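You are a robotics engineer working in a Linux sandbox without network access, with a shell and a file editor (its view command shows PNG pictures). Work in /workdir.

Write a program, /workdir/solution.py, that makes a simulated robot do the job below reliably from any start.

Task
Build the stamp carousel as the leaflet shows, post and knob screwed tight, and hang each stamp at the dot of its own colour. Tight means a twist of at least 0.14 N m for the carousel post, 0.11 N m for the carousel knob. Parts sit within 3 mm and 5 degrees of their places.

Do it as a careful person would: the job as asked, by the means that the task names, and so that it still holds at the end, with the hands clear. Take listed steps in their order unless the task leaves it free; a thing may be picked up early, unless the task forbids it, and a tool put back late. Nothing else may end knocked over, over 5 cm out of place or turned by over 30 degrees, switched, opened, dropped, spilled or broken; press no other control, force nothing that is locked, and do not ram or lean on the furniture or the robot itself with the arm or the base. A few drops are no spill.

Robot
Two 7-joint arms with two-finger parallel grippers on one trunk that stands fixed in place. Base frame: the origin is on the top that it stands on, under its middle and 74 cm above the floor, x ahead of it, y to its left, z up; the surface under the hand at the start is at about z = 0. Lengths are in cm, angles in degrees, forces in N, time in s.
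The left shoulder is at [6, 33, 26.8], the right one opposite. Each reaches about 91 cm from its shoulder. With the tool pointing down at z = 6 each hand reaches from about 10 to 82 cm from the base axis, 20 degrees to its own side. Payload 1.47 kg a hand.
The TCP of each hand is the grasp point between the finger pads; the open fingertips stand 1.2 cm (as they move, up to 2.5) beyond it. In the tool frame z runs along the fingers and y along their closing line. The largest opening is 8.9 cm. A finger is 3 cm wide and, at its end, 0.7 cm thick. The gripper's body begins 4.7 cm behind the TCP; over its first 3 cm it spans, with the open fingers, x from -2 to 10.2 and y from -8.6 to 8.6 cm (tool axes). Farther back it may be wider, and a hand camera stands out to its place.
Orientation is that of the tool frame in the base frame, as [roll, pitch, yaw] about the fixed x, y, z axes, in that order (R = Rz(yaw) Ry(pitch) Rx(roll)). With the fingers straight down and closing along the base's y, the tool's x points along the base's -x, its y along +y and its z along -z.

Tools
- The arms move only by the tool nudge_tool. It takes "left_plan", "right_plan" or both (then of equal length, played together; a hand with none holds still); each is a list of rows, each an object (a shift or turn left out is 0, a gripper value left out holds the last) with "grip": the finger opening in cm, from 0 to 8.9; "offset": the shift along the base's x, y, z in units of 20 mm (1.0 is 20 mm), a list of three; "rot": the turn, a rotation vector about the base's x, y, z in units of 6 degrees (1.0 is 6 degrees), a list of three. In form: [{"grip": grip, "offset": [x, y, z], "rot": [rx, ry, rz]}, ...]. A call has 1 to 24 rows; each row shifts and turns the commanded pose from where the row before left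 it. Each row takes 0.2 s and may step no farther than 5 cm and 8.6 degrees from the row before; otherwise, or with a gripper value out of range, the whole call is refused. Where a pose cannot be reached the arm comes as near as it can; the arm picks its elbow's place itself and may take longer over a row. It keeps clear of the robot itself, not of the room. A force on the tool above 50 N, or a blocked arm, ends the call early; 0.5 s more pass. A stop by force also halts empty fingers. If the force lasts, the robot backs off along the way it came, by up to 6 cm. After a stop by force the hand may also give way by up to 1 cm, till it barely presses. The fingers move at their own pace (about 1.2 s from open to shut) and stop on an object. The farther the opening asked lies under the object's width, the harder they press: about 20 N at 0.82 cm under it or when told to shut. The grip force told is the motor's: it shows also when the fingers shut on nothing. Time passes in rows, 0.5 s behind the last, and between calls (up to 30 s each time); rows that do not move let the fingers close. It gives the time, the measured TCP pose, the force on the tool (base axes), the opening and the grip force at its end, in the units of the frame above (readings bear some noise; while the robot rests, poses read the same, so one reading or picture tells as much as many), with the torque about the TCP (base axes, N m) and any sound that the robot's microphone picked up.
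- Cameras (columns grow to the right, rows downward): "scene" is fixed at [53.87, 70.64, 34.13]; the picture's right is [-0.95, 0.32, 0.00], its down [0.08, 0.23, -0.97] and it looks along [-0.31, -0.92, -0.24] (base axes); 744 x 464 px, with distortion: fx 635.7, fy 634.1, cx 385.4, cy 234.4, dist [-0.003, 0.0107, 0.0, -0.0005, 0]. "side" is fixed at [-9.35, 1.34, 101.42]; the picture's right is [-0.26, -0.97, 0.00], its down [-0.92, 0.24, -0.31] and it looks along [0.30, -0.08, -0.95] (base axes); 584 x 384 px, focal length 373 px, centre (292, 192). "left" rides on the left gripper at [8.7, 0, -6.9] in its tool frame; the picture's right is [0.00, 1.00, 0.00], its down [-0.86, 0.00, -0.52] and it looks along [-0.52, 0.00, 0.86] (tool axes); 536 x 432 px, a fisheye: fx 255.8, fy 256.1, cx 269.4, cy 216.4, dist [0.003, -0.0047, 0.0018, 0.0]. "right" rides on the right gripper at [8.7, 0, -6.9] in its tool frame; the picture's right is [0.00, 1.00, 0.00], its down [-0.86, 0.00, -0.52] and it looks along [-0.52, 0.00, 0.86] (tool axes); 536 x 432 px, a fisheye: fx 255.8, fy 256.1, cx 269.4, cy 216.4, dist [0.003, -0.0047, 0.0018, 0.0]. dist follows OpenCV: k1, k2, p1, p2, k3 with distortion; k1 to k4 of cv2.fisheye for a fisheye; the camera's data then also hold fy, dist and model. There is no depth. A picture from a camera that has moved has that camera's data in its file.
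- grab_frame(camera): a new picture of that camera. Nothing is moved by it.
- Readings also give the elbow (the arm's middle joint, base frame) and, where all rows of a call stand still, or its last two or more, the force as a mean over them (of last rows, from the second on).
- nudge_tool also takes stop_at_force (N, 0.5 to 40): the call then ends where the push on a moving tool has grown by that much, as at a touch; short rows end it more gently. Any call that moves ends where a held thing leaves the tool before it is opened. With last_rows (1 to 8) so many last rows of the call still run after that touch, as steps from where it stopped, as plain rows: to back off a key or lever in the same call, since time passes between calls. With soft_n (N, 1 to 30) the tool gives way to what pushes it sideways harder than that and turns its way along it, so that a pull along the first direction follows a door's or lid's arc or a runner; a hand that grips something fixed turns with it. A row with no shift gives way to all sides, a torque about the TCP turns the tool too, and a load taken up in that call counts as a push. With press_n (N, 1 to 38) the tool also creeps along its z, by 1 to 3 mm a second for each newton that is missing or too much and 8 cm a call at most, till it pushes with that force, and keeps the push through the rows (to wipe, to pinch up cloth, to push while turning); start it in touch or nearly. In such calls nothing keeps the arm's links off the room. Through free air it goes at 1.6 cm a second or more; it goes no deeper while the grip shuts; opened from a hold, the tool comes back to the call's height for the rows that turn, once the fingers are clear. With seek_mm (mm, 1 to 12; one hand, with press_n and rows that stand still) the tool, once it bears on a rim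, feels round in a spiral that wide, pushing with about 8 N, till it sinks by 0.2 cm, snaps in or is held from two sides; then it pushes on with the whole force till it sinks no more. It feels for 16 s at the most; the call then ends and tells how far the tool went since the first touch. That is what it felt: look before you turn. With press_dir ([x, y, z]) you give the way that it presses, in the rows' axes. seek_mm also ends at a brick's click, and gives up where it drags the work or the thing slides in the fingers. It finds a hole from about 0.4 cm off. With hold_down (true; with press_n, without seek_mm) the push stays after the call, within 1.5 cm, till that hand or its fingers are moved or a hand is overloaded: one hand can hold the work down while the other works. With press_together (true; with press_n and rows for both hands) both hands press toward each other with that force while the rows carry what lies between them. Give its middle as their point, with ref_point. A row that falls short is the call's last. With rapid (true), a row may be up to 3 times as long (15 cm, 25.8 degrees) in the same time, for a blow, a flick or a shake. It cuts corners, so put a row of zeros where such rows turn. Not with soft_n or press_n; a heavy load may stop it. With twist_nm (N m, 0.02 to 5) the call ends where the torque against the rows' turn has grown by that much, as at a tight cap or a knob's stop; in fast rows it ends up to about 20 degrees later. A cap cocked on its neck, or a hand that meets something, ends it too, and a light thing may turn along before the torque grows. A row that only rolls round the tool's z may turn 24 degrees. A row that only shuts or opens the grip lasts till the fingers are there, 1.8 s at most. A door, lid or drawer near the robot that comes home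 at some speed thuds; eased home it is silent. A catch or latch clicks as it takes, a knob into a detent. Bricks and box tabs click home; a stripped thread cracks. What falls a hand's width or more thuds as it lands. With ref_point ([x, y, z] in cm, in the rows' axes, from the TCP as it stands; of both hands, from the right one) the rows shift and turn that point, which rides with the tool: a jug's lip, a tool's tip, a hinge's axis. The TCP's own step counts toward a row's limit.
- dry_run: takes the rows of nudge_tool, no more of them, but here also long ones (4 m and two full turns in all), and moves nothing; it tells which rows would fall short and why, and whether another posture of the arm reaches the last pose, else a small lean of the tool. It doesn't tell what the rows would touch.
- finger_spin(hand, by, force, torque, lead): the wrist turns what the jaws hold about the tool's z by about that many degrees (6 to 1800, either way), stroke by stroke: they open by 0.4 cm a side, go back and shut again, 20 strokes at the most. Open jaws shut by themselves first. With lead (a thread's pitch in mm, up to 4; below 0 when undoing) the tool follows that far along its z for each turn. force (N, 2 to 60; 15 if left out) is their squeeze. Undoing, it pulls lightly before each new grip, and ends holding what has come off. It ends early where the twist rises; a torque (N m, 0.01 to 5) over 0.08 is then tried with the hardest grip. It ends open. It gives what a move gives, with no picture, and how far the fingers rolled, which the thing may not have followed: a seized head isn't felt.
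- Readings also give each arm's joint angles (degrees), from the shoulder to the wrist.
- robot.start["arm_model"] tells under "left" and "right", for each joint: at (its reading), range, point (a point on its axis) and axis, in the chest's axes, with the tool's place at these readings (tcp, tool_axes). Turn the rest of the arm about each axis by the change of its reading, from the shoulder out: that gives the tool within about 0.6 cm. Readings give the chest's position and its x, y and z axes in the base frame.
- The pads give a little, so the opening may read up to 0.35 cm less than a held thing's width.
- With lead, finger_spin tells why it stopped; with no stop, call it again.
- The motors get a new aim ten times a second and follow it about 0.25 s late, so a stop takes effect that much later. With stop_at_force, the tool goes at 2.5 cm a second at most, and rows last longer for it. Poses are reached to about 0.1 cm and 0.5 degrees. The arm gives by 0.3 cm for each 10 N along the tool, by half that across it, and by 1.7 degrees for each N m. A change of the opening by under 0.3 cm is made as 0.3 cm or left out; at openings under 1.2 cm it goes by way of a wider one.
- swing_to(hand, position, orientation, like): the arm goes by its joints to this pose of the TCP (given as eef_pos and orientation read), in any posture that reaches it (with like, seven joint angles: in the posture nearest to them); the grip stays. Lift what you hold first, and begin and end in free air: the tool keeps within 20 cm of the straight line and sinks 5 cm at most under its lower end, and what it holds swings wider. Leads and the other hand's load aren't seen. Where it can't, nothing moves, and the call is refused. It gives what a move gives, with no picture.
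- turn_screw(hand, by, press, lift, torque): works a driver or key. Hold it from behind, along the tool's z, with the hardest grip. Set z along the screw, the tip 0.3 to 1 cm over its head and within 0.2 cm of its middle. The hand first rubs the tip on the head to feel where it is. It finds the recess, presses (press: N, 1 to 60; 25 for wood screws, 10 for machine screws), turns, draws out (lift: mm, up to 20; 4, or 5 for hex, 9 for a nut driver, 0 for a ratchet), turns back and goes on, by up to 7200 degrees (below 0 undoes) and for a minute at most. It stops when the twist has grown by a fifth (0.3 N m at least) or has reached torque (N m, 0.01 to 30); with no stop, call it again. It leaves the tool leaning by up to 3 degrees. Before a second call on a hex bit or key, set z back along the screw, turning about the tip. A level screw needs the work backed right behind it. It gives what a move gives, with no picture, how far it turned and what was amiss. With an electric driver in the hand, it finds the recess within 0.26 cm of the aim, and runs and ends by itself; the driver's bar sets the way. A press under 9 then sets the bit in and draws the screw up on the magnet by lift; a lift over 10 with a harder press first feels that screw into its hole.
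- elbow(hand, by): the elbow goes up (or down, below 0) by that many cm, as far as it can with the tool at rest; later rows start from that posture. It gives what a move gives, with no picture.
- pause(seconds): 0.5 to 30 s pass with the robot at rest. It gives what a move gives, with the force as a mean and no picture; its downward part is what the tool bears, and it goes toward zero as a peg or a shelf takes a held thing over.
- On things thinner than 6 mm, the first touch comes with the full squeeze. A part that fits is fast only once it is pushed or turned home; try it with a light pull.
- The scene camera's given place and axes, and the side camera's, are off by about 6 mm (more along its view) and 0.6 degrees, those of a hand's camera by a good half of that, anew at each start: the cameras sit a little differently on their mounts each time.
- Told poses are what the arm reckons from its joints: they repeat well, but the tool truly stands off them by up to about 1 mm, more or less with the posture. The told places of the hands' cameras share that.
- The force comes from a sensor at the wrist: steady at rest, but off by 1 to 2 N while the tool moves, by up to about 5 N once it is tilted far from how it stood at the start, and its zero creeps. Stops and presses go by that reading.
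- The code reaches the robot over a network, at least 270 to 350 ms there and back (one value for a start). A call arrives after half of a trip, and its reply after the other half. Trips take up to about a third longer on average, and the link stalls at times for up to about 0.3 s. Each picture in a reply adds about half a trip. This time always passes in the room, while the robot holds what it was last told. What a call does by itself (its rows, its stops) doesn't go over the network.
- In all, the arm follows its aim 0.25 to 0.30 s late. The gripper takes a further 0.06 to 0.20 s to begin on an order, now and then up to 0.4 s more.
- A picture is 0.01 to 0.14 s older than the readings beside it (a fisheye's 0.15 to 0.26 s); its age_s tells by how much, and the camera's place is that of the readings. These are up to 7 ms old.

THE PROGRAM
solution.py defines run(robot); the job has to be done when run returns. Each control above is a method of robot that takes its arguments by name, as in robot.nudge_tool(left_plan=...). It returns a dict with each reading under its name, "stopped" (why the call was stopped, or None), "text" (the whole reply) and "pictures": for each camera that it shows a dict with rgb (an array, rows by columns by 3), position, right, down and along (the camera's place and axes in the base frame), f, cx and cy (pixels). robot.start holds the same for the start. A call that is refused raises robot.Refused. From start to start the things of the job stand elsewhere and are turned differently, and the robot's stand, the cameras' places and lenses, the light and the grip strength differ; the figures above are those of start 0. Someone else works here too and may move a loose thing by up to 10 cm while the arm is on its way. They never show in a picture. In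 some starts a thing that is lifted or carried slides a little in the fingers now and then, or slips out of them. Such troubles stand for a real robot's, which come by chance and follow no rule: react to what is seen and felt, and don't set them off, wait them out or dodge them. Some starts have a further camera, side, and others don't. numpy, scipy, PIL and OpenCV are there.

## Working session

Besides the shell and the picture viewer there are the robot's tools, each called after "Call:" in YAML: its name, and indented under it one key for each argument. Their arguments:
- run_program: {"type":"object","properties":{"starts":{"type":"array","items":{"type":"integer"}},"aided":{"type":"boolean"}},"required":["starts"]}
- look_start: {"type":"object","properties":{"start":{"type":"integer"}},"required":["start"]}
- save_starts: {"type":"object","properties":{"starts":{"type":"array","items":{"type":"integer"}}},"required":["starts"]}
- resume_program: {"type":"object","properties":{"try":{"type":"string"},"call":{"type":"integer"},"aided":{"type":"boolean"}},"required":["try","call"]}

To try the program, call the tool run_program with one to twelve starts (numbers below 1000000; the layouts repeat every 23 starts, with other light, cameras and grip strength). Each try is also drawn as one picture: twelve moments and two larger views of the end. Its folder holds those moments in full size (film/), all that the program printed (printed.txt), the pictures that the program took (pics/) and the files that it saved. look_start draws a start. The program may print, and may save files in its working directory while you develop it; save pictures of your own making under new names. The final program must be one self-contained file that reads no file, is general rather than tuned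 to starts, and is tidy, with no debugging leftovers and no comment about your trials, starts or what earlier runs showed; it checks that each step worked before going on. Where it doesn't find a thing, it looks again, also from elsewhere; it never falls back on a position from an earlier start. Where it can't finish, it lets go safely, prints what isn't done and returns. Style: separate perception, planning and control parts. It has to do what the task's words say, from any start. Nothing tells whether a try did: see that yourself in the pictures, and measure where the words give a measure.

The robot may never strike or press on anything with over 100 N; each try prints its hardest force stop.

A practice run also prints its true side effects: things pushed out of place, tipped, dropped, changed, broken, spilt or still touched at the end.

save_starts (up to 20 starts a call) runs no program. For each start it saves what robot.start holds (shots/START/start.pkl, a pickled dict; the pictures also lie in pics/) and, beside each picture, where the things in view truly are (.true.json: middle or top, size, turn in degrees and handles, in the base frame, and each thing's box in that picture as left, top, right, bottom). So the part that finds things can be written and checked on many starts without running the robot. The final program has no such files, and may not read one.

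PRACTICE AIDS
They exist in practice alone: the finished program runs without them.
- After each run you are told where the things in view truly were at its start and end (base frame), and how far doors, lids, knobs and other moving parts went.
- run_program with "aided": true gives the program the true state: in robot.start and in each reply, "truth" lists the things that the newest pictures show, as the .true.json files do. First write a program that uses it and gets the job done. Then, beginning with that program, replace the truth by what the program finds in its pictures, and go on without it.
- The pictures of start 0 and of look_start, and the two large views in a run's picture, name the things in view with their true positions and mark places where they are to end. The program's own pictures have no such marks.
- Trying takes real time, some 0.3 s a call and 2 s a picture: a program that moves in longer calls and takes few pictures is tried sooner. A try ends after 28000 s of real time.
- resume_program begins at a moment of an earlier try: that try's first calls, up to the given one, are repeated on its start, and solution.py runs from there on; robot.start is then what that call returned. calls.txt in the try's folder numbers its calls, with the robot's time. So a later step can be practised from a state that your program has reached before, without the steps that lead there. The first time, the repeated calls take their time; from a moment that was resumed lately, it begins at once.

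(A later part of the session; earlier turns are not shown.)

```bash
cd /workdir && ls && wc -l src/* && ls dev && cat dev/t_plan.py && cat dev/t_why.py
```

```text
dev
pics
runs
shots
solution.py
src
start0
v
   104 src/00_head.py
   124 src/08_solids.py
   201 src/10_kit.py
    69 src/12_robot.py
    90 src/20_camera.py
    78 src/22_room.py
   122 src/24_fit.py
    23 src/26_calib.py
   307 src/28_find.py
   151 src/30_bench.py
    85 src/50_kin.py
   218 src/52_world.py
   175 src/54_grasp.py
   140 src/60_arm.py
   150 src/62_hand.py
   454 src/70_job.py
  2491 total
am.py
build.py
cal.pkl
cal0.pkl
cal1.py
cam.py
carve.py
ctl.py
e.py
ed.py
exp1.py
feas.py
judge.py
kin.py
kin0.py
map.py
mont.py
ovl.py
pv.py
rec.py
sheet.py
sheet2.py
sol.py
t.py
t1.py
t2.py
t_astray.py
t_cal.py
t_col.py
t_d.py
t_find.py
t_foot.py
t_hand.py
t_hang.py
t_hist.py
t_ih.py
t_inhand.py
t_k.py
t_keep.py
t_lie.py
t_lying.py
t_m.py
t_mean.py
t_p2.py
t_park.py
t_plan.py
t_rad.py
t_ref.py
t_stops.py
t_str.py
t_sw.py
t_sw2.py
t_wall.py
t_why.py
t_why2.py
t_wr.py
t_x.py
t_yaw.py
tr.sh
truths.txt
x_keep.py
from pv import *
BY={s.name:s for s in KIT}
def builder(n,s):
    L=pickle.load(open(folder(n,s)+'/log.pkl','rb')); b=Builder(Fake(L['start'])); last=[c for _,_,c in L['calls'] if 'right_eef_pos' in c][-1]
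    b.hand=b.right; b.arm.reading=b.left.arm.reading=last; d=pickle.load(open(f'/tmp/bench{s}.pkl','rb')); B=b.bench; B.room,B.clutter=d['room'],d['clutter']
    for k,(p,l) in d['things'].items(): B.put(Thing(BY[k],p,label=l))
    return b
def desc(g): return '%d/%d%s'%(round(g.pose.yaw),round(np.degrees(np.arctan2(g.pose.rot[2,0],-g.pose.rot[2,2]))),'s' if len(g.exit)>1 else '')
def plan(b,shape,routes,now,ease=0):
    t=b.bench.things[shape]; ex=exits(t,b.bench,b.hand.obstacles([shape])); fr=b.free(shape,routes)
    return list(itertools.islice((c for h in t.handles for c in plan_pick(b.hand.planner(h.width+h.spare,[shape],ease=ease),t,h,ex,fr,now)),2))
def spare(b,shape,rests=[UPRIGHT]):
    return table_routes(free_spots(b.bench,b.hand.obstacles([shape]),b.bench.things[shape].middle*(1,1,0),max(2.5,shape.radius if rests[0] is UPRIGHT else shape.height/2+1),()),shape,rests)
if __name__=='__main__':
  for n,s in SETS[int(sys.argv[1]):int(sys.argv[2])]:
    b=builder(n,s); B=b.bench; out=[]; t0=time.time(); now=b.arm.joints
    def pick(shape,routes,quiet=True):
        global now
        t=time.time(); ch=plan(b,shape,routes,now)
        if not ch:
            ch=plan(b,shape,spare(b,shape),now)
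            return '%s NONE at %s d%.0f wall %.0f -> %s'%(shape.name[:5],B.things[shape].pose.pos[:2].round(),norm(B.things[shape].pose.pos-(6,-33,0)),B.room.walls[0].distance(B.things[shape].pose.pos),desc(ch[0][2]) if ch else 'NEVER')
        pl=b.hand.planner(shape.handle.width+1.7); w=pl.way(now,ch[0][1])
        if not w or time.time()-t>8: print(' ',s,shape.name,bool(w),now.round(),ch[0][1].round(),pl.chain.pose(now).pos.round(),pl.chain.pose(ch[0][1]).pos.round(),pl.clearance(np.linspace(now,ch[0][1],12)).round(1),len(pl._stopovers(now,ch[0][1],2,80)))
        now=ch[0][1]
        if quiet and w and len(w)<4 and ch[0][0]<5 and len(ch[0][2].exit)==1 and time.time()-t<8: return ''
        return '%s %s %.1f%s %.0fs'%(shape.name[:3],desc(ch[0][2]),ch[0][0],'' if w and len(w)<4 else ' way%s'%(w and len(w)),time.time()-t)
    c=B.things[FOOT].pose.pos
    for sh in B.loose():
        if norm((B.things[sh].middle-c)[:2])<ELBOW_ROOM and sh not in (POST,LARGE_DISC):
            r=spare(b,sh); out.append('aside:'+pick(sh,r)); B.put(B.things[sh].at(r[0][-1]))
    for sh in [POST,LARGE_DISC,*[LARGE_DISC.stamps[k] for k in STAMP_ORDER[LARGE_DISC]],SPACER,SMALL_DISC,KNOB,*SMALL_DISC.stamps]:
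        out.append(pick(sh,stack_routes(B,sh) if sh in SEAT else hanging_routes(B,sh))); B.forget(sh); B.put(Thing(sh,B.seat(sh)),True)
        if sh is POST:
            t=B.things[POST]; sw=lambda g,a:g.turned(turn(UP,-a),t.pose.pos)
            ch=b.plan_grip(t,grasps(t,COLLAR),lambda g:[sw(g,12),sw(g,24)]); out.append('collar '+(desc(ch[0][2])+' %.1f'%ch[0][0] if ch else 'NONE'))
    t1=time.time()
    if len(sys.argv)>3:
        for sh in list(DISC_OF)[::2]: out.append('re:'+pick(sh,hanging_routes(B,sh),False))
        out.append('views '+str([bool(b.hand.planner().choices(view_options(c+10.3*UP,23,[a],-15),now,2)) for a in range(0,360,60)]))
    print(s,'%.0fs'%(t1-t0),' | '.join(o for o in out if o))
from t_plan import *
def why(b,sh):
    B=b.bench; t=B.things[sh]; ex=exits(t,B,b.hand.obstacles([sh]))
    print(sh.name,t.pose.pos,'wall %.0f'%B.room.walls[0].distance(t.pose.pos),'exits',len(ex),[len(e) for e in ex[:2]],'near',[(o.shape.name[:5],round(norm(o.pose.pos-t.pose.pos))) for o in B.others(sh) if norm(o.pose.pos-t.pose.pos)<16],'clutter %.1f'%B.clutter.distance(t.middle[None])[0])
    for H in (b.right,b.left):
        pl=H.planner(sh.handle.width+1.7,[sh]); G=grasps(t,replace(sh.handle,leans=(0,-20,20,-40,40,-55,55,70,-70,85)))
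        if H is b.left: s=b.right.arm.spheres(); pl.obstacles.spheres=np.vstack([fixtures(),s[:len(pl.chain.sphere_link)][pl.chain.sphere_link<1]])
        c=np.array([pl.tool_clearance(g.path(t)) for g in G]); out=[]
        for g in [G[i] for i in np.argsort(-c)[:60] if c[i]>0]:
            P=pl.postures(g.path(t),H.arm.joints)
            if P: out.append('%s %.1f/%.1f'%(desc(g),pl.tool_clearance(g.path(t)),P[0][0]))
        print('   ',H.arm.side,'best tool %.2f n %d'%(c.max(),(c>0).sum()),len(out),out[:7])
def at(n,s,what):
    L=log(n,s); return restore(L,next(x[0] for x in L['notes'] if x[1]=='state' and what in x[2]))
if __name__=='__main__':
  for s,name in ((8,'white'),(10,'white'),(6,'brown')): why(at(24,s,name),BY[name+' stamp'])
```

```bash
cd /workdir && cat src/00_head* src/08_solids* src/10_kit* src/12_robot*
```

```text
"""Builds the stamp carousel as its leaflet shows.

Lengths are in cm, angles in degrees and forces in N, all in the base frame
unless a name says otherwise. The file has five parts: the shapes of the kit
and the robot, perception, planning, control, and the job itself.
"""
import contextlib
import functools
import itertools
from dataclasses import dataclass, field, replace

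import cv2
import numpy as np
from scipy import ndimage
from scipy.sparse.csgraph import dijkstra
from scipy.spatial.distance import cdist
from scipy.spatial.transform import Rotation

UP = np.array([0.0, 0.0, 1.0])


class Trouble(Exception):
    """A step did not work out; the message says what was seen or felt."""


def unit(v):
    v = np.asarray(v, float)
    return v / np.maximum(np.linalg.norm(v, axis=-1, keepdims=True), 1e-12)


def norm(v):
    return np.linalg.norm(v, axis=-1)


def turn(axis, angle):
    return Rotation.from_rotvec(unit(axis) * angle, degrees=True).as_matrix()


def rotvec(rot):
    return Rotation.from_matrix(rot).as_rotvec(degrees=True)


def heading(angle):
    a = np.radians(angle)
    return np.stack([np.cos(a), np.sin(a), np.zeros_like(a)], -1)


def azimuth(v):
    return float(np.degrees(np.arctan2(v[1], v[0])))


def wrap(angle, period=360.0):
    return (angle + period / 2) % period - period / 2


def angle_between(a, b):
    return float(np.degrees(np.arccos(np.clip(unit(a) @ unit(b), -1, 1))))


def grid(xs, ys):
    """Points on the table, indexed by x and then by y."""
    return np.stack(np.meshgrid(xs, ys, [0.0], indexing="ij"), -1)[:, :, 0]


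@dataclass(frozen=True, eq=False)
class Pose:
    """A rigid frame: its origin and its axes (the columns of rot)."""
    pos: np.ndarray
    rot: np.ndarray = field(default_factory=lambda: np.eye(3))

    @staticmethod
    def upright(x, y, z=0.0, yaw=0.0):
        return Pose(np.array([x, y, z], float), turn(UP, yaw))

    def __matmul__(self, other):
        return Pose(self.pos + self.rot @ other.pos, self.rot @ other.rot)

    def __call__(self, points):
        return np.asarray(points, float) @ self.rot.T + self.pos

    def inverse(self):
        return Pose(-self.rot.T @ self.pos, self.rot.T)

    def shifted(self, by):
        return Pose(self.pos + by, self.rot)

    def turned(self, rot, about):
        return Pose(about + rot @ (self.pos - about), rot @ self.rot)

    def toward(self, other, share):
        step = Rotation.from_rotvec(rotvec(other.rot @ self.rot.T) * share, degrees=True)
        return Pose(self.pos + share * (other.pos - self.pos), step.as_matrix() @ self.rot)

    @property
    def axis(self):
        return self.rot[:, 2]

    @property
    def yaw(self):
        return azimuth(self.rot[:, 0])

    @property
    def tilt(self):
        return angle_between(self.axis, UP)
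# =============================================================================
# Shapes
# =============================================================================

EDGE_SPACING = 0.25


class Solid:
    """A piece of a part that can be drawn in outline and can hide what lies behind it."""
    low = high = np.zeros(3)
    paint = None

    def contains(self, points):
        return np.zeros(points.shape[:-1], bool)

    def hides(self, points, eye):
        ray = eye - points + 1e-9
        a, b = (self.low - points) / ray, (self.high - points) / ray
        enter, leave = np.minimum(a, b).max(1).clip(0), np.maximum(a, b).min(1).clip(None, 1)
        hit = enter < leave
        if hit.any():
            t = enter[hit, None] + (leave - enter)[hit, None] * np.linspace(0.03, 0.97, 14)
            hit[hit] = self.contains(points[hit, None] + t[..., None] * ray[hit, None]).any(1)
        return hit


def spaced(a, b, spacing=EDGE_SPACING):
    count = max(1, round(norm(b - a) / spacing))
    return a + (np.arange(count)[:, None] + 0.5) / count * (b - a)


def across(points, tangents, outward, eye):
    """Outward directions that are square to an edge and to the line of sight."""
    normals = unit(np.cross(tangents, eye - points))
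    return normals * np.sign((normals * outward).sum(-1, keepdims=True))


class Lathe(Solid):
    """A turned piece round the z axis, given by (radius, height) corners from the bottom up."""

    def __init__(self, paint, *corners):
        self.paint = paint
        self.profile = np.array([(0, corners[0][1]), *corners, (0, corners[-1][1])], float)
        step = np.diff(self.profile, axis=0)
        self.normals = unit(step[:, ::-1] * (1, -1))
        radius = self.profile[:, 0].max()
        self.low = np.array([-radius, -radius, corners[0][1]])
        self.high = np.array([radius, radius, corners[-1][1]])

    def contains(self, points):
        r, z = self.profile.T
        return norm(points[..., :2]) < np.interp(points[..., 2], z + 1e-6 * np.arange(len(z)), r)

    def outline(self, eye):
        away, bearing = max(norm(eye[:2]), 1e-6), azimuth(eye)
        found = []
        for a, b, (nr, nz) in zip(self.profile, self.profile[1:], self.normals):
            cosine = (nr * a[0] + nz * (a[1] - eye[2])) / (nr * away + 1e-9)
            if abs(cosine) < 1:
                for angle in np.degrees(np.arccos(cosine)) * np.array([-1, 1]):
                    out, rz = heading(bearing + angle), spaced(a, b, 1.4 * EDGE_SPACING)
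                    found.append((rz[:, :1] * out + rz[:, 1:] * UP, np.tile(nr * out + nz * UP, (len(rz), 1))))
        for (r, z), below, above in zip(self.profile[1:], self.normals, self.normals[1:]):
            if below[0] * above[1] > below[1] * above[0]:
                out = heading(np.arange(0, 360, min(30, np.degrees(EDGE_SPACING / r))))
                points = r * out + z * UP
                faces = [n[0] * out + n[1] * UP for n in (below, above)]
                facing = [(face * (eye - points)).sum(1, keepdims=True) for face in faces]
                rim = (facing[0] * facing[1] < 0)[:, 0]
                normals = unit(faces[0] * abs(facing[1]) + faces[1] * abs(facing[0]))
                found.append((points[rim], normals[rim]))
        return tuple(np.vstack(column) for column in zip(*found))


class Prism(Solid):
    """An upright piece whose plan is a polygon, with its corners given anticlockwise."""
    GRAIN = 0.05

    def __init__(self, paint, corners, bottom, top):
        self.paint = paint
        self.corners = np.column_stack([corners, np.zeros(len(corners))])
        self.low, self.high = self.corners.min(0) + bottom * UP, self.corners.max(0) + top * UP
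        cells = np.round((self.corners - self.low)[:, :2] / self.GRAIN).astype(np.int32)
        self._plan = cv2.fillPoly(np.zeros(cells.max(0)[::-1] + 2, np.uint8), [cells], 1) > 0
        following = np.roll(self.corners, -1, 0)
        self._ways = unit(following - self.corners)
        edges = [spaced(a, b) for a, b in zip(self.corners, following)]
        self._points = np.vstack(edges)
        self._tangents = np.repeat(self._ways, [len(edge) for edge in edges], 0)

    def contains(self, points):
        cells = np.round((points - self.low)[..., :2] / self.GRAIN).astype(int)
        return self._plan[cells[..., 1], cells[..., 0]]

    def outline(self, eye):
        outward = np.cross(self._tangents, UP)
        front = (outward * (eye - self._points)).sum(1) > 0
        found = [(self._points[~front] + self.high[2] * UP, self._tangents[~front], outward[~front] + UP),
                 (self._points[front] + self.low[2] * UP, self._tangents[front], outward[front] - UP)]
        if self.high[2] - self.low[2] > 2 * EDGE_SPACING:
            found.append((self._points[front] + self.high[2] * UP, self._tangents[front], outward[front] - UP))
            sides = np.cross(self._ways, UP)
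            for corner, before, after in zip(self.corners, np.roll(sides, 1, 0), sides):
                if (before @ (eye - corner)) * (after @ (eye - corner)) < 0:
                    points = spaced(corner + self.low[2] * UP, corner + self.high[2] * UP)
                    found.append((points, points * 0 + UP, points * 0 + before + after))
        points, tangents, outward = (np.vstack(column) for column in zip(*found))
        return points, across(points, tangents, outward, eye)


class Circles(Solid):
    """Level circles on an upper face: dots and the mouths of holes."""

    def __init__(self, centres, radius):
        out = heading(np.arange(0, 360, min(30, np.degrees(EDGE_SPACING / radius))))
        self._points = np.vstack([np.add(centre, radius * out) for centre in centres]) + 0.02 * UP
        self._outward = np.tile(out, (len(centres), 1))

    def outline(self, eye):
        return self._points, across(self._points, np.cross(UP, self._outward), self._outward, eye)


def rectangle(length, width):
    return np.array([(-1, -1), (1, -1), (1, 1), (-1, 1)]) * (length / 2, width / 2)
# Colours as (lightness, red over green, blue over green): logarithms, against the bare table.
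# Each has a middle value and the leeway on either side of it.
PAINTS = {
    "bare": ((0.0, 0.0, 0.0), (0.45, 0.015, 0.02)), "dark": ((-1.55, -0.02, 0.02), (0.8, 0.06, 0.1)),
    "wood": ((-0.72, 0.19, -0.3), (0.45, 0.1, 0.2)), "sheet": ((-0.3, -0.04, 0.09), (0.35, 0.03, 0.05)),
    "plate": ((-0.4, -0.1, 0.14), (0.35, 0.03, 0.04)), "steel": ((-0.52, -0.02, 0.02), (0.24, 0.05, 0.07)),
    "blue": ((-0.7, -0.5, 0.95), (0.4, 0.29, 0.42)), "orange": ((-0.65, 0.68, -1.2), (0.4, 0.2, 0.7)),
    "white": ((0.1, -0.01, 0.02), (0.35, 0.03, 0.04)), "green": ((-0.93, -1.0, -0.75), (0.4, 0.48, 0.35)),
    "purple": ((-0.7, 0.6, 1.0), (0.4, 0.29, 0.4)), "red": ((-0.82, 1.3, -0.06), (0.45, 0.55, 0.18)),
    "black": ((-1.2, 0.0, -0.01), (0.5, 0.06, 0.11)), "yellow": ((-0.48, 0.13, -1.5), (0.47, 0.07, 0.8)),
    "teal": ((-0.65, -1.35, 0.04), (0.4, 0.69, 0.08)), "brown": ((-1.05, 0.34, -0.3), (0.28, 0.08, 0.16)),
    "grey": ((-0.58, -0.035, 0.05), (0.22, 0.025, 0.045)), "pink": ((-0.23, 0.56, 0.33), (0.3, 0.13, 0.1))}
UPRIGHT = Pose(np.zeros(3))
ON_PLATE = Pose(1.2 * UP)


def lying(height, tilt=90.0, spin=0.0):
    """A resting pose with the axis tipped toward x and its lower end that high."""
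    return Pose(height * UP, turn((0, 1, 0), tilt) @ turn(UP, spin))


ANY_LEAN = (0, -20, 20, -40, 40, -55, 55)
PAD_DEPTH = 1.75
SPARE = 1.7


@dataclass(frozen=True)
class Handle:
    """Where and how a part is gripped."""
    height: float                               # on the part's axis
    width: float
    leans: tuple = ANY_LEAN                     # of the tool, the best first
    floor: float = 0.3                          # the least height for the fingertips
    sides: tuple = tuple(range(0, 360, 15))     # that the hand's camera may be on
    on_pads: tuple = (1.4, PAD_DEPTH)           # how far toward the pads' lower edge, and beyond the TCP
    spare: float = SPARE                        # by how much the open fingers exceed the width
    slants: tuple = (1.0,)                      # of the way in: 1 is along the fingers, 0 straight down
    offset: Pose = UPRIGHT                      # of a grip that is not square on the axis

    def by_the_tips(self):
        """The same grip with the fingers hardly reaching past the part, for where there is little room."""
        return replace(self, leans=(-35, 35, -25, 25, -45, 45, -55, 55, 70), floor=min(self.floor, 0.5),
                       sides=tuple(np.arange(0, 360, 7.5)), on_pads=(-0.9, 2.0), spare=0.9, slants=(1.0, 0.0))


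def endwise(length, *places):
    """Grips on a lying part that close along its axis over its lowest length, at these places beside the axis."""
    return [Handle(length / 2, length, sides=(0, 180), on_pads=(edge, PAD_DEPTH), spare=1.2,
                   offset=Pose(np.array([0, place, 0]), turn((1, 0, 0), 90))) for edge in (0, -0.9) for place in places]


class Shape:
    """A part of the kit. It stands on z = 0 with its axis along z.

    barrels are cylinders (end, end, radius) that enclose it, and period is the least turn about z
    after which it looks the same (0: any). It stands in one of the poses stands and is gripped by
    its handle; it may come to lie in one of falls and is then gripped by one of its side_handles,
    or, only to get it out of a corner, by one of its end_handles.
    """

    def __init__(self, name, solids, barrels, handle=None, side_handles=(), end_handles=(),
                 stands=(UPRIGHT,), falls=(), period=0):
        self.name, self.solids, self.period, self.stands, self.falls = name, solids, period, stands, falls
        self.handle, self.side_handles, self.end_handles = handle, side_handles or [handle], list(end_handles)
        self.barrels = np.array([np.r_[a, b, radius] for a, b, radius in barrels], float)
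        self.height = max(solid.high[2] for solid in solids)

    def outline(self, eye):
        return tuple(np.vstack(column) for column in zip(*(solid.outline(eye) for solid in self.solids)))

    def filling(self):
        """Points strewn through each painted solid."""
        rng = np.random.default_rng(0)
        strewn = [(solid, rng.uniform(solid.low, solid.high, (1500, 3))) for solid in self.solids if solid.paint]
        return [(solid, points[solid.contains(points)]) for solid, points in strewn]

    def hull(self):
        """Points that span the part."""
        return scattered(np.vstack([points for _, points in self.filling]), 36)

    def radius(self):
        return norm(self.hull[:, :2]).max() + 0.1

    def probes(self):
        """Points well inside the part, with the paint that they show from every side."""
        found = []
        for solid, points in self.filling:
            margin = np.minimum(0.35, 0.3 * (solid.high - solid.low))
            for shift in np.vstack([np.diag(margin), -np.diag(margin)]):
                points = points[((points + shift > solid.low) & (points + shift < solid.high)).all(1)]
                points = points[solid.contains(points + shift)]
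            found.append((solid.paint, scattered(points, 24 if solid.paint == "sheet" else 10)))
        return found

    @property
    def lying_probes(self):
        """The probes, with those that show only when the part lies."""
        return self.probes


def scattered(points, count):
    """Some of the points, as far from each other as may be."""
    chosen, apart = [], norm(points - points.mean(0))
    for _ in range(count):
        chosen.append(points[apart.argmax()])
        apart = np.minimum(apart, norm(points - chosen[-1]))
    return np.array(chosen)


def barrel(radius, bottom, top):
    return bottom * UP, top * UP, radius


class Stamp(Shape):
    """A knob stamp; its label faces along x."""
    WIDTH, BLOCK_TOP, KNOB_RADIUS = 1.9, 1.3, 1.12

    def __init__(self, colour, length, knob_bottom, top):
        self.length, self.knob_bottom = length, knob_bottom
        r, droop = self.KNOB_RADIUS, np.degrees((length / 2 - self.KNOB_RADIUS) / (top - 2.0))
        knob = Handle(top - 1.05, 2.25, floor=knob_bottom + 0.5)
        super().__init__(f"{colour} stamp", [
            Prism("wood", rectangle(self.WIDTH, length), 0.15, self.BLOCK_TOP),
            Lathe("wood", (0.4, 1.0), (0.4, knob_bottom + 0.3)),
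            Lathe(colour, (r - 0.25, knob_bottom), (r, knob_bottom + 0.35), (r, top - 0.72),
                  (r - 0.22, top - 0.25), (r - 0.72, top))],
            [*(((x, -length / 2, 0.65), (x, length / 2, 0.65), 0.82) for x in (-0.42, 0.42)),
             barrel(0.4, 0, top), barrel(r, knob_bottom, top)],
            knob, [knob, Handle(0.7, self.WIDTH, sides=(90, 270)), Handle(0.7, length, sides=(0, 180))],
            endwise(self.BLOCK_TOP, 2.05, -2.05),
            falls=[lying(0.95, 88.0), lying(length / 2 + 0.2, 90.0 + droop, 90.0)], period=180)

    def probes(self):
        """The neck counts with the block, which the label may cover."""
        (wood, block), _, knob = super().probes
        return [(wood, np.vstack([block, np.linspace(1.6 * UP, (self.knob_bottom - 1) * UP, 6)])), knob]

    @property
    def lying_probes(self):
        return self.probes + [("wood", np.linspace(2.3 * UP, (self.knob_bottom - 0.8) * UP, 4))]


class ForkDisc(Shape):
    """A disc with a hub and a fork for each stamp; colours run anticlockwise from x."""
    THICKNESS, HUB_TOP, DOT_RADIUS = 0.22, 2.2, 0.76

    def __init__(self, name, reach, core, hub, leans, colours, stamp_size):
        self.reach, self.colours = reach, colours
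        self.stamps = [Stamp(colour, *stamp_size) for colour in colours]
        self.seat = reach - 1.6
        self.bearings = np.arange(len(colours)) * 360 / len(colours)
        self.dots = heading(self.bearings) * (reach - 3.55) + self.THICKNESS * UP
        arm, slot, root = 1.26, 0.48, reach - 2.1
        half = [(np.sqrt(core ** 2 - arm ** 2), arm), (reach - 0.25, arm), (reach, arm - 0.2), (reach, slot + 0.25),
                (reach - 0.5, slot), (root + 0.3, slot), (root + 0.05, slot / 2)]
        fork = np.array([(x, -y, 0) for x, y in half] + [(x, y, 0) for x, y in half[::-1]])
        plan = np.vstack([fork @ turn(UP, bearing).T for bearing in self.bearings])[:, :2]
        super().__init__(name, [
            Prism("sheet", plan, 0.0, self.THICKNESS), Lathe("dark", (hub, 0.0), (hub, self.HUB_TOP)),
            Circles(self.dots, self.DOT_RADIUS), Circles([self.HUB_TOP * UP], 0.52)],
            [barrel(reach, 0, 0.3), barrel(hub, 0, self.HUB_TOP)], Handle(1.4, 2 * hub, leans, 0.5), period=360)

    def probes(self):
        return super().probes + [(colour, dot[None]) for colour, dot in zip(self.colours, self.dots)]

    def place_of(self, stamp):
        """How the stamp hangs in its fork: block across the fork, label outward."""
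        bearing = self.bearings[self.stamps.index(stamp)]
        return Pose(self.seat * heading(bearing) + (self.THICKNESS - stamp.knob_bottom) * UP, turn(UP, bearing))


FOOT = Shape("foot", [Lathe("dark", (5.7, 0.0), (6.0, 0.3), (6.0, 0.95), (1.5, 1.8)),
                      Lathe(None, (0.38, 1.7), (0.38, 2.8))], [barrel(6.0, 0, 1.8), barrel(0.4, 0, 2.8)])
POST = Shape("post", [Lathe("steel", (1.2, 0.0), (1.2, 5.8)), Lathe("steel", (0.48, 5.6), (0.48, 16.35)),
                      Lathe(None, (0.3, 16.2), (0.3, 17.3))],
             [barrel(1.2, 0, 5.8), barrel(0.5, 0, 16.35), barrel(0.3, 0, 17.3)],
             Handle(11.65, 1.0), [Handle(4.6, 2.4)], stands=(UPRIGHT, ON_PLATE), falls=[lying(1.2)])
COLLAR = Handle(2.6, 2.4, (-46, -54, 66))
SPACER = Shape("spacer", [Lathe("dark", (1.03, 0.0), (1.03, 6.2)), Circles([6.2 * UP], 0.53)], [barrel(1.05, 0, 6.2)],
               Handle(4.25, 2.1), end_handles=endwise(6.2, 0), stands=(UPRIGHT, ON_PLATE), falls=[lying(1.03)])
KNOB = Shape("knob", [Lathe("dark", (0.84, 0.0), (0.84, 1.25)),
                      Lathe("dark", (1.3, 1.2), (1.5, 1.37), (1.5, 2.3), (1.25, 2.58))], [barrel(1.5, 0, 2.6)],
             Handle(1.7, 3.0, ANY_LEAN[:5]), end_handles=endwise(2.58, 0),
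             stands=(UPRIGHT, ON_PLATE), falls=[lying(1.5), lying(2.58, 180.0)])
PEG_PLATE = Shape("peg plate", [Prism("plate", rectangle(10.4, 5.0), 0.0, 1.2)],
                  [((-5.2, y, 0.6), (5.2, y, 0.6), 0.8) for y in (-1.8, -0.6, 0.6, 1.8)], period=180)
LARGE_DISC = ForkDisc("large disc", 8.1, 4.0, 1.2, (40, 48),
                      ["blue", "orange", "white", "green", "purple", "red", "black", "yellow"], (4.0, 4.55, 6.65))
SMALL_DISC = ForkDisc("small disc", 6.1, 2.2, 1.15, (0, 20), ["teal", "brown", "grey", "pink"], (3.0, 3.95, 6.1))
DISC_OF = {stamp: disc for disc in (LARGE_DISC, SMALL_DISC) for stamp in disc.stamps}
KIT = [FOOT, PEG_PLATE, POST, LARGE_DISC, SMALL_DISC, *DISC_OF, SPACER, KNOB]

# The stack on the foot: the height of each part's lower end, and of the tip that it goes over.
SEAT = {POST: 1.8, LARGE_DISC: 7.6, SPACER: 9.8, SMALL_DISC: 16.0, KNOB: 18.3}
TIP = {shape: FOOT.height if shape is POST else SEAT[POST] + POST.height for shape in SEAT}
# Capsules round the links of the left arm, from its shoulder with all joints
# at zero: link, two ends, radius. The right arm is its mirror image.
LINK_CAPSULES = [
    (0, (0, 0, -25), (0, 0, -11), 4.8), (1, (0, 0, -10), (0, 3, -1), 4.9),
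    (2, (0, -7, 0), (0, -7, 11.5), 4.9), (2, (0, -3.5, 11.5), (0, 0, 11.5), 4.8),
    (2, (0, 0, 15), (0, 0, 19), 4.8), (3, (1, 0, 22), (5.25, -2.5, 29.3), 4.7),
    (4, (5.25, 7, 29.3), (-2.5, 7, 38.5), 4.7), (4, (-2.5, 3.5, 38.5), (-2.5, 0, 38.5), 4.7),
    (4, (-2.5, 0, 42), (-2.5, 0, 49), 4.7), (5, (-2.5, 1, 51), (-2.5, 6, 62), 3.9),
    (6, (-2.5, 5, 63.5), (-2.5, -2, 63.5), 4.3), (6, (-6.3, 0, 63.5), (-10.1, 0, 63.5), 4.3),
    (6, (-10.1, 0, 67), (-10.1, 0, 70.5), 4.4)]
MAST_CAPSULES = [((0, 0, 1), (0, 0, 4.5), 5.0), ((0, 0, 11), (-19, 0, 85), 2.3),
                 *(((5.2, y, 10.4), (-8, y, 10.4), 1.5) for y in (-2, 0, 2))]
RIGHT_FLANGE = np.array([6.0, -33.0, 0.0])
HEADROOM = 75.0
TOOL_DOWN = np.diag([-1.0, 1.0, -1.0])
CAMERA_AT = np.array([8.7, 0.0, -6.9])
CAMERA_LEAN = 31.0
HAND_PLAN = Pose(np.zeros(3), np.roll(np.eye(3), 1, 0))


def fixtures():
    """Spheres round the camera mast and the flanges of the arms."""
    rims = [np.r_[RIGHT_FLANGE * (1, side, 1) + 5.3 * heading(angle), 1.3]
            for side in (1, -1) for angle in range(0, 360, 24)]
    return np.vstack([rims] + [beads(*capsule, 2.0) for capsule in MAST_CAPSULES])


def keep_out():
    """Spheres round the arms' pedestals into which the robot lets neither hand."""
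    return np.vstack([beads(foot + (x, 0, 1), foot + (x, 0, top), radius, 2.0)
                      for foot in (RIGHT_FLANGE, RIGHT_FLANGE * (1, -1, 1))
                      for x, top, radius in ((0.5, 19, 7.0), (2.1, 7.3, 6.7), (-2.1, 7.3, 6.7))])


def beads(a, b, radius, spacing=3.0):
    """Spheres (x, y, z, radius) that fill a capsule."""
    count = int(np.ceil(norm(np.subtract(b, a)) / spacing)) + 1
    return np.column_stack([np.linspace(a, b, count), np.full(count, radius)])


def fingertip(gap):
    """How far the fingertips stand beyond the TCP at this opening."""
    return np.sqrt(5.5 ** 2 - (gap / 2 - 0.9) ** 2) - 3.0


def hand_spheres(gap):
    """Spheres round the gripper and its camera, in the tool frame."""
    tip, half = fingertip(gap), gap / 2
    side = [(x, half + 0.4, tip - back, 0.5) for x in (-1.1, 0, 1.1) for back in (0.5, 1.6, 2.8)]
    side += [(x, half + 1.2, tip - 4.6, 1.0) for x in (-0.7, 0.7)]
    side += [(0, half + 2.7, tip - 6.1, 1.0), (0, 4.7 + 0.34 * gap, -4.5 - 0.25 * gap, 1.0),
             (0, 3.1, -6.8, 2.3), (0, 2.4, -10, 2.9), (0, 1.5, -13.3, 3.6)]
    middle = [(0, 0, -6.8, 2.3), (0, 0, -10, 2.9), (-4.4, 0, -9.8, 2.1), (-4.4, 0, -11.4, 2.1),
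              (9.2, 0, -8.5, 2.1), (6.8, 0, -10.4, 1.0), (4.8, 0, -11.9, 1.0)]
    return np.vstack([side, np.multiply(side, (1, -1, 1, 1)), middle])


@functools.lru_cache(maxsize=64)
def hand_solids(gap):
    """What the hand hides from its camera, as prisms in the frame HAND_PLAN."""
    tip, half = fingertip(gap), gap / 2 - 0.05
    finger = np.array([(half, tip + 0.1), (half, tip - 4.2), (half + 2.2, tip - 4.2), (half + 1.3, tip - 3.3),
                       (half + 1.2, tip - 1.2), (half + 0.85, tip + 0.1)])
    knuckle = np.array([(half + 0.2, tip - 4.0), (half + 0.2, tip - 6.0), (0.8, -5.5), (7.0, -7.0),
                        (5.7 + 0.36 * gap, -4.1 - 0.25 * gap), (half + 3.4, tip - 5.0), (half + 2.2, tip - 3.8)])
    solids = [Prism("dark", rectangle(11.0, 8.0) - (0, 8.5), -2.4, 2.4)]
    for corners, depth in ((finger, 1.65), (knuckle, 1.6)):
        solids += [Prism("dark", corners * (side, 1), -depth, depth) for side in (1, -1)]
    return solids
```

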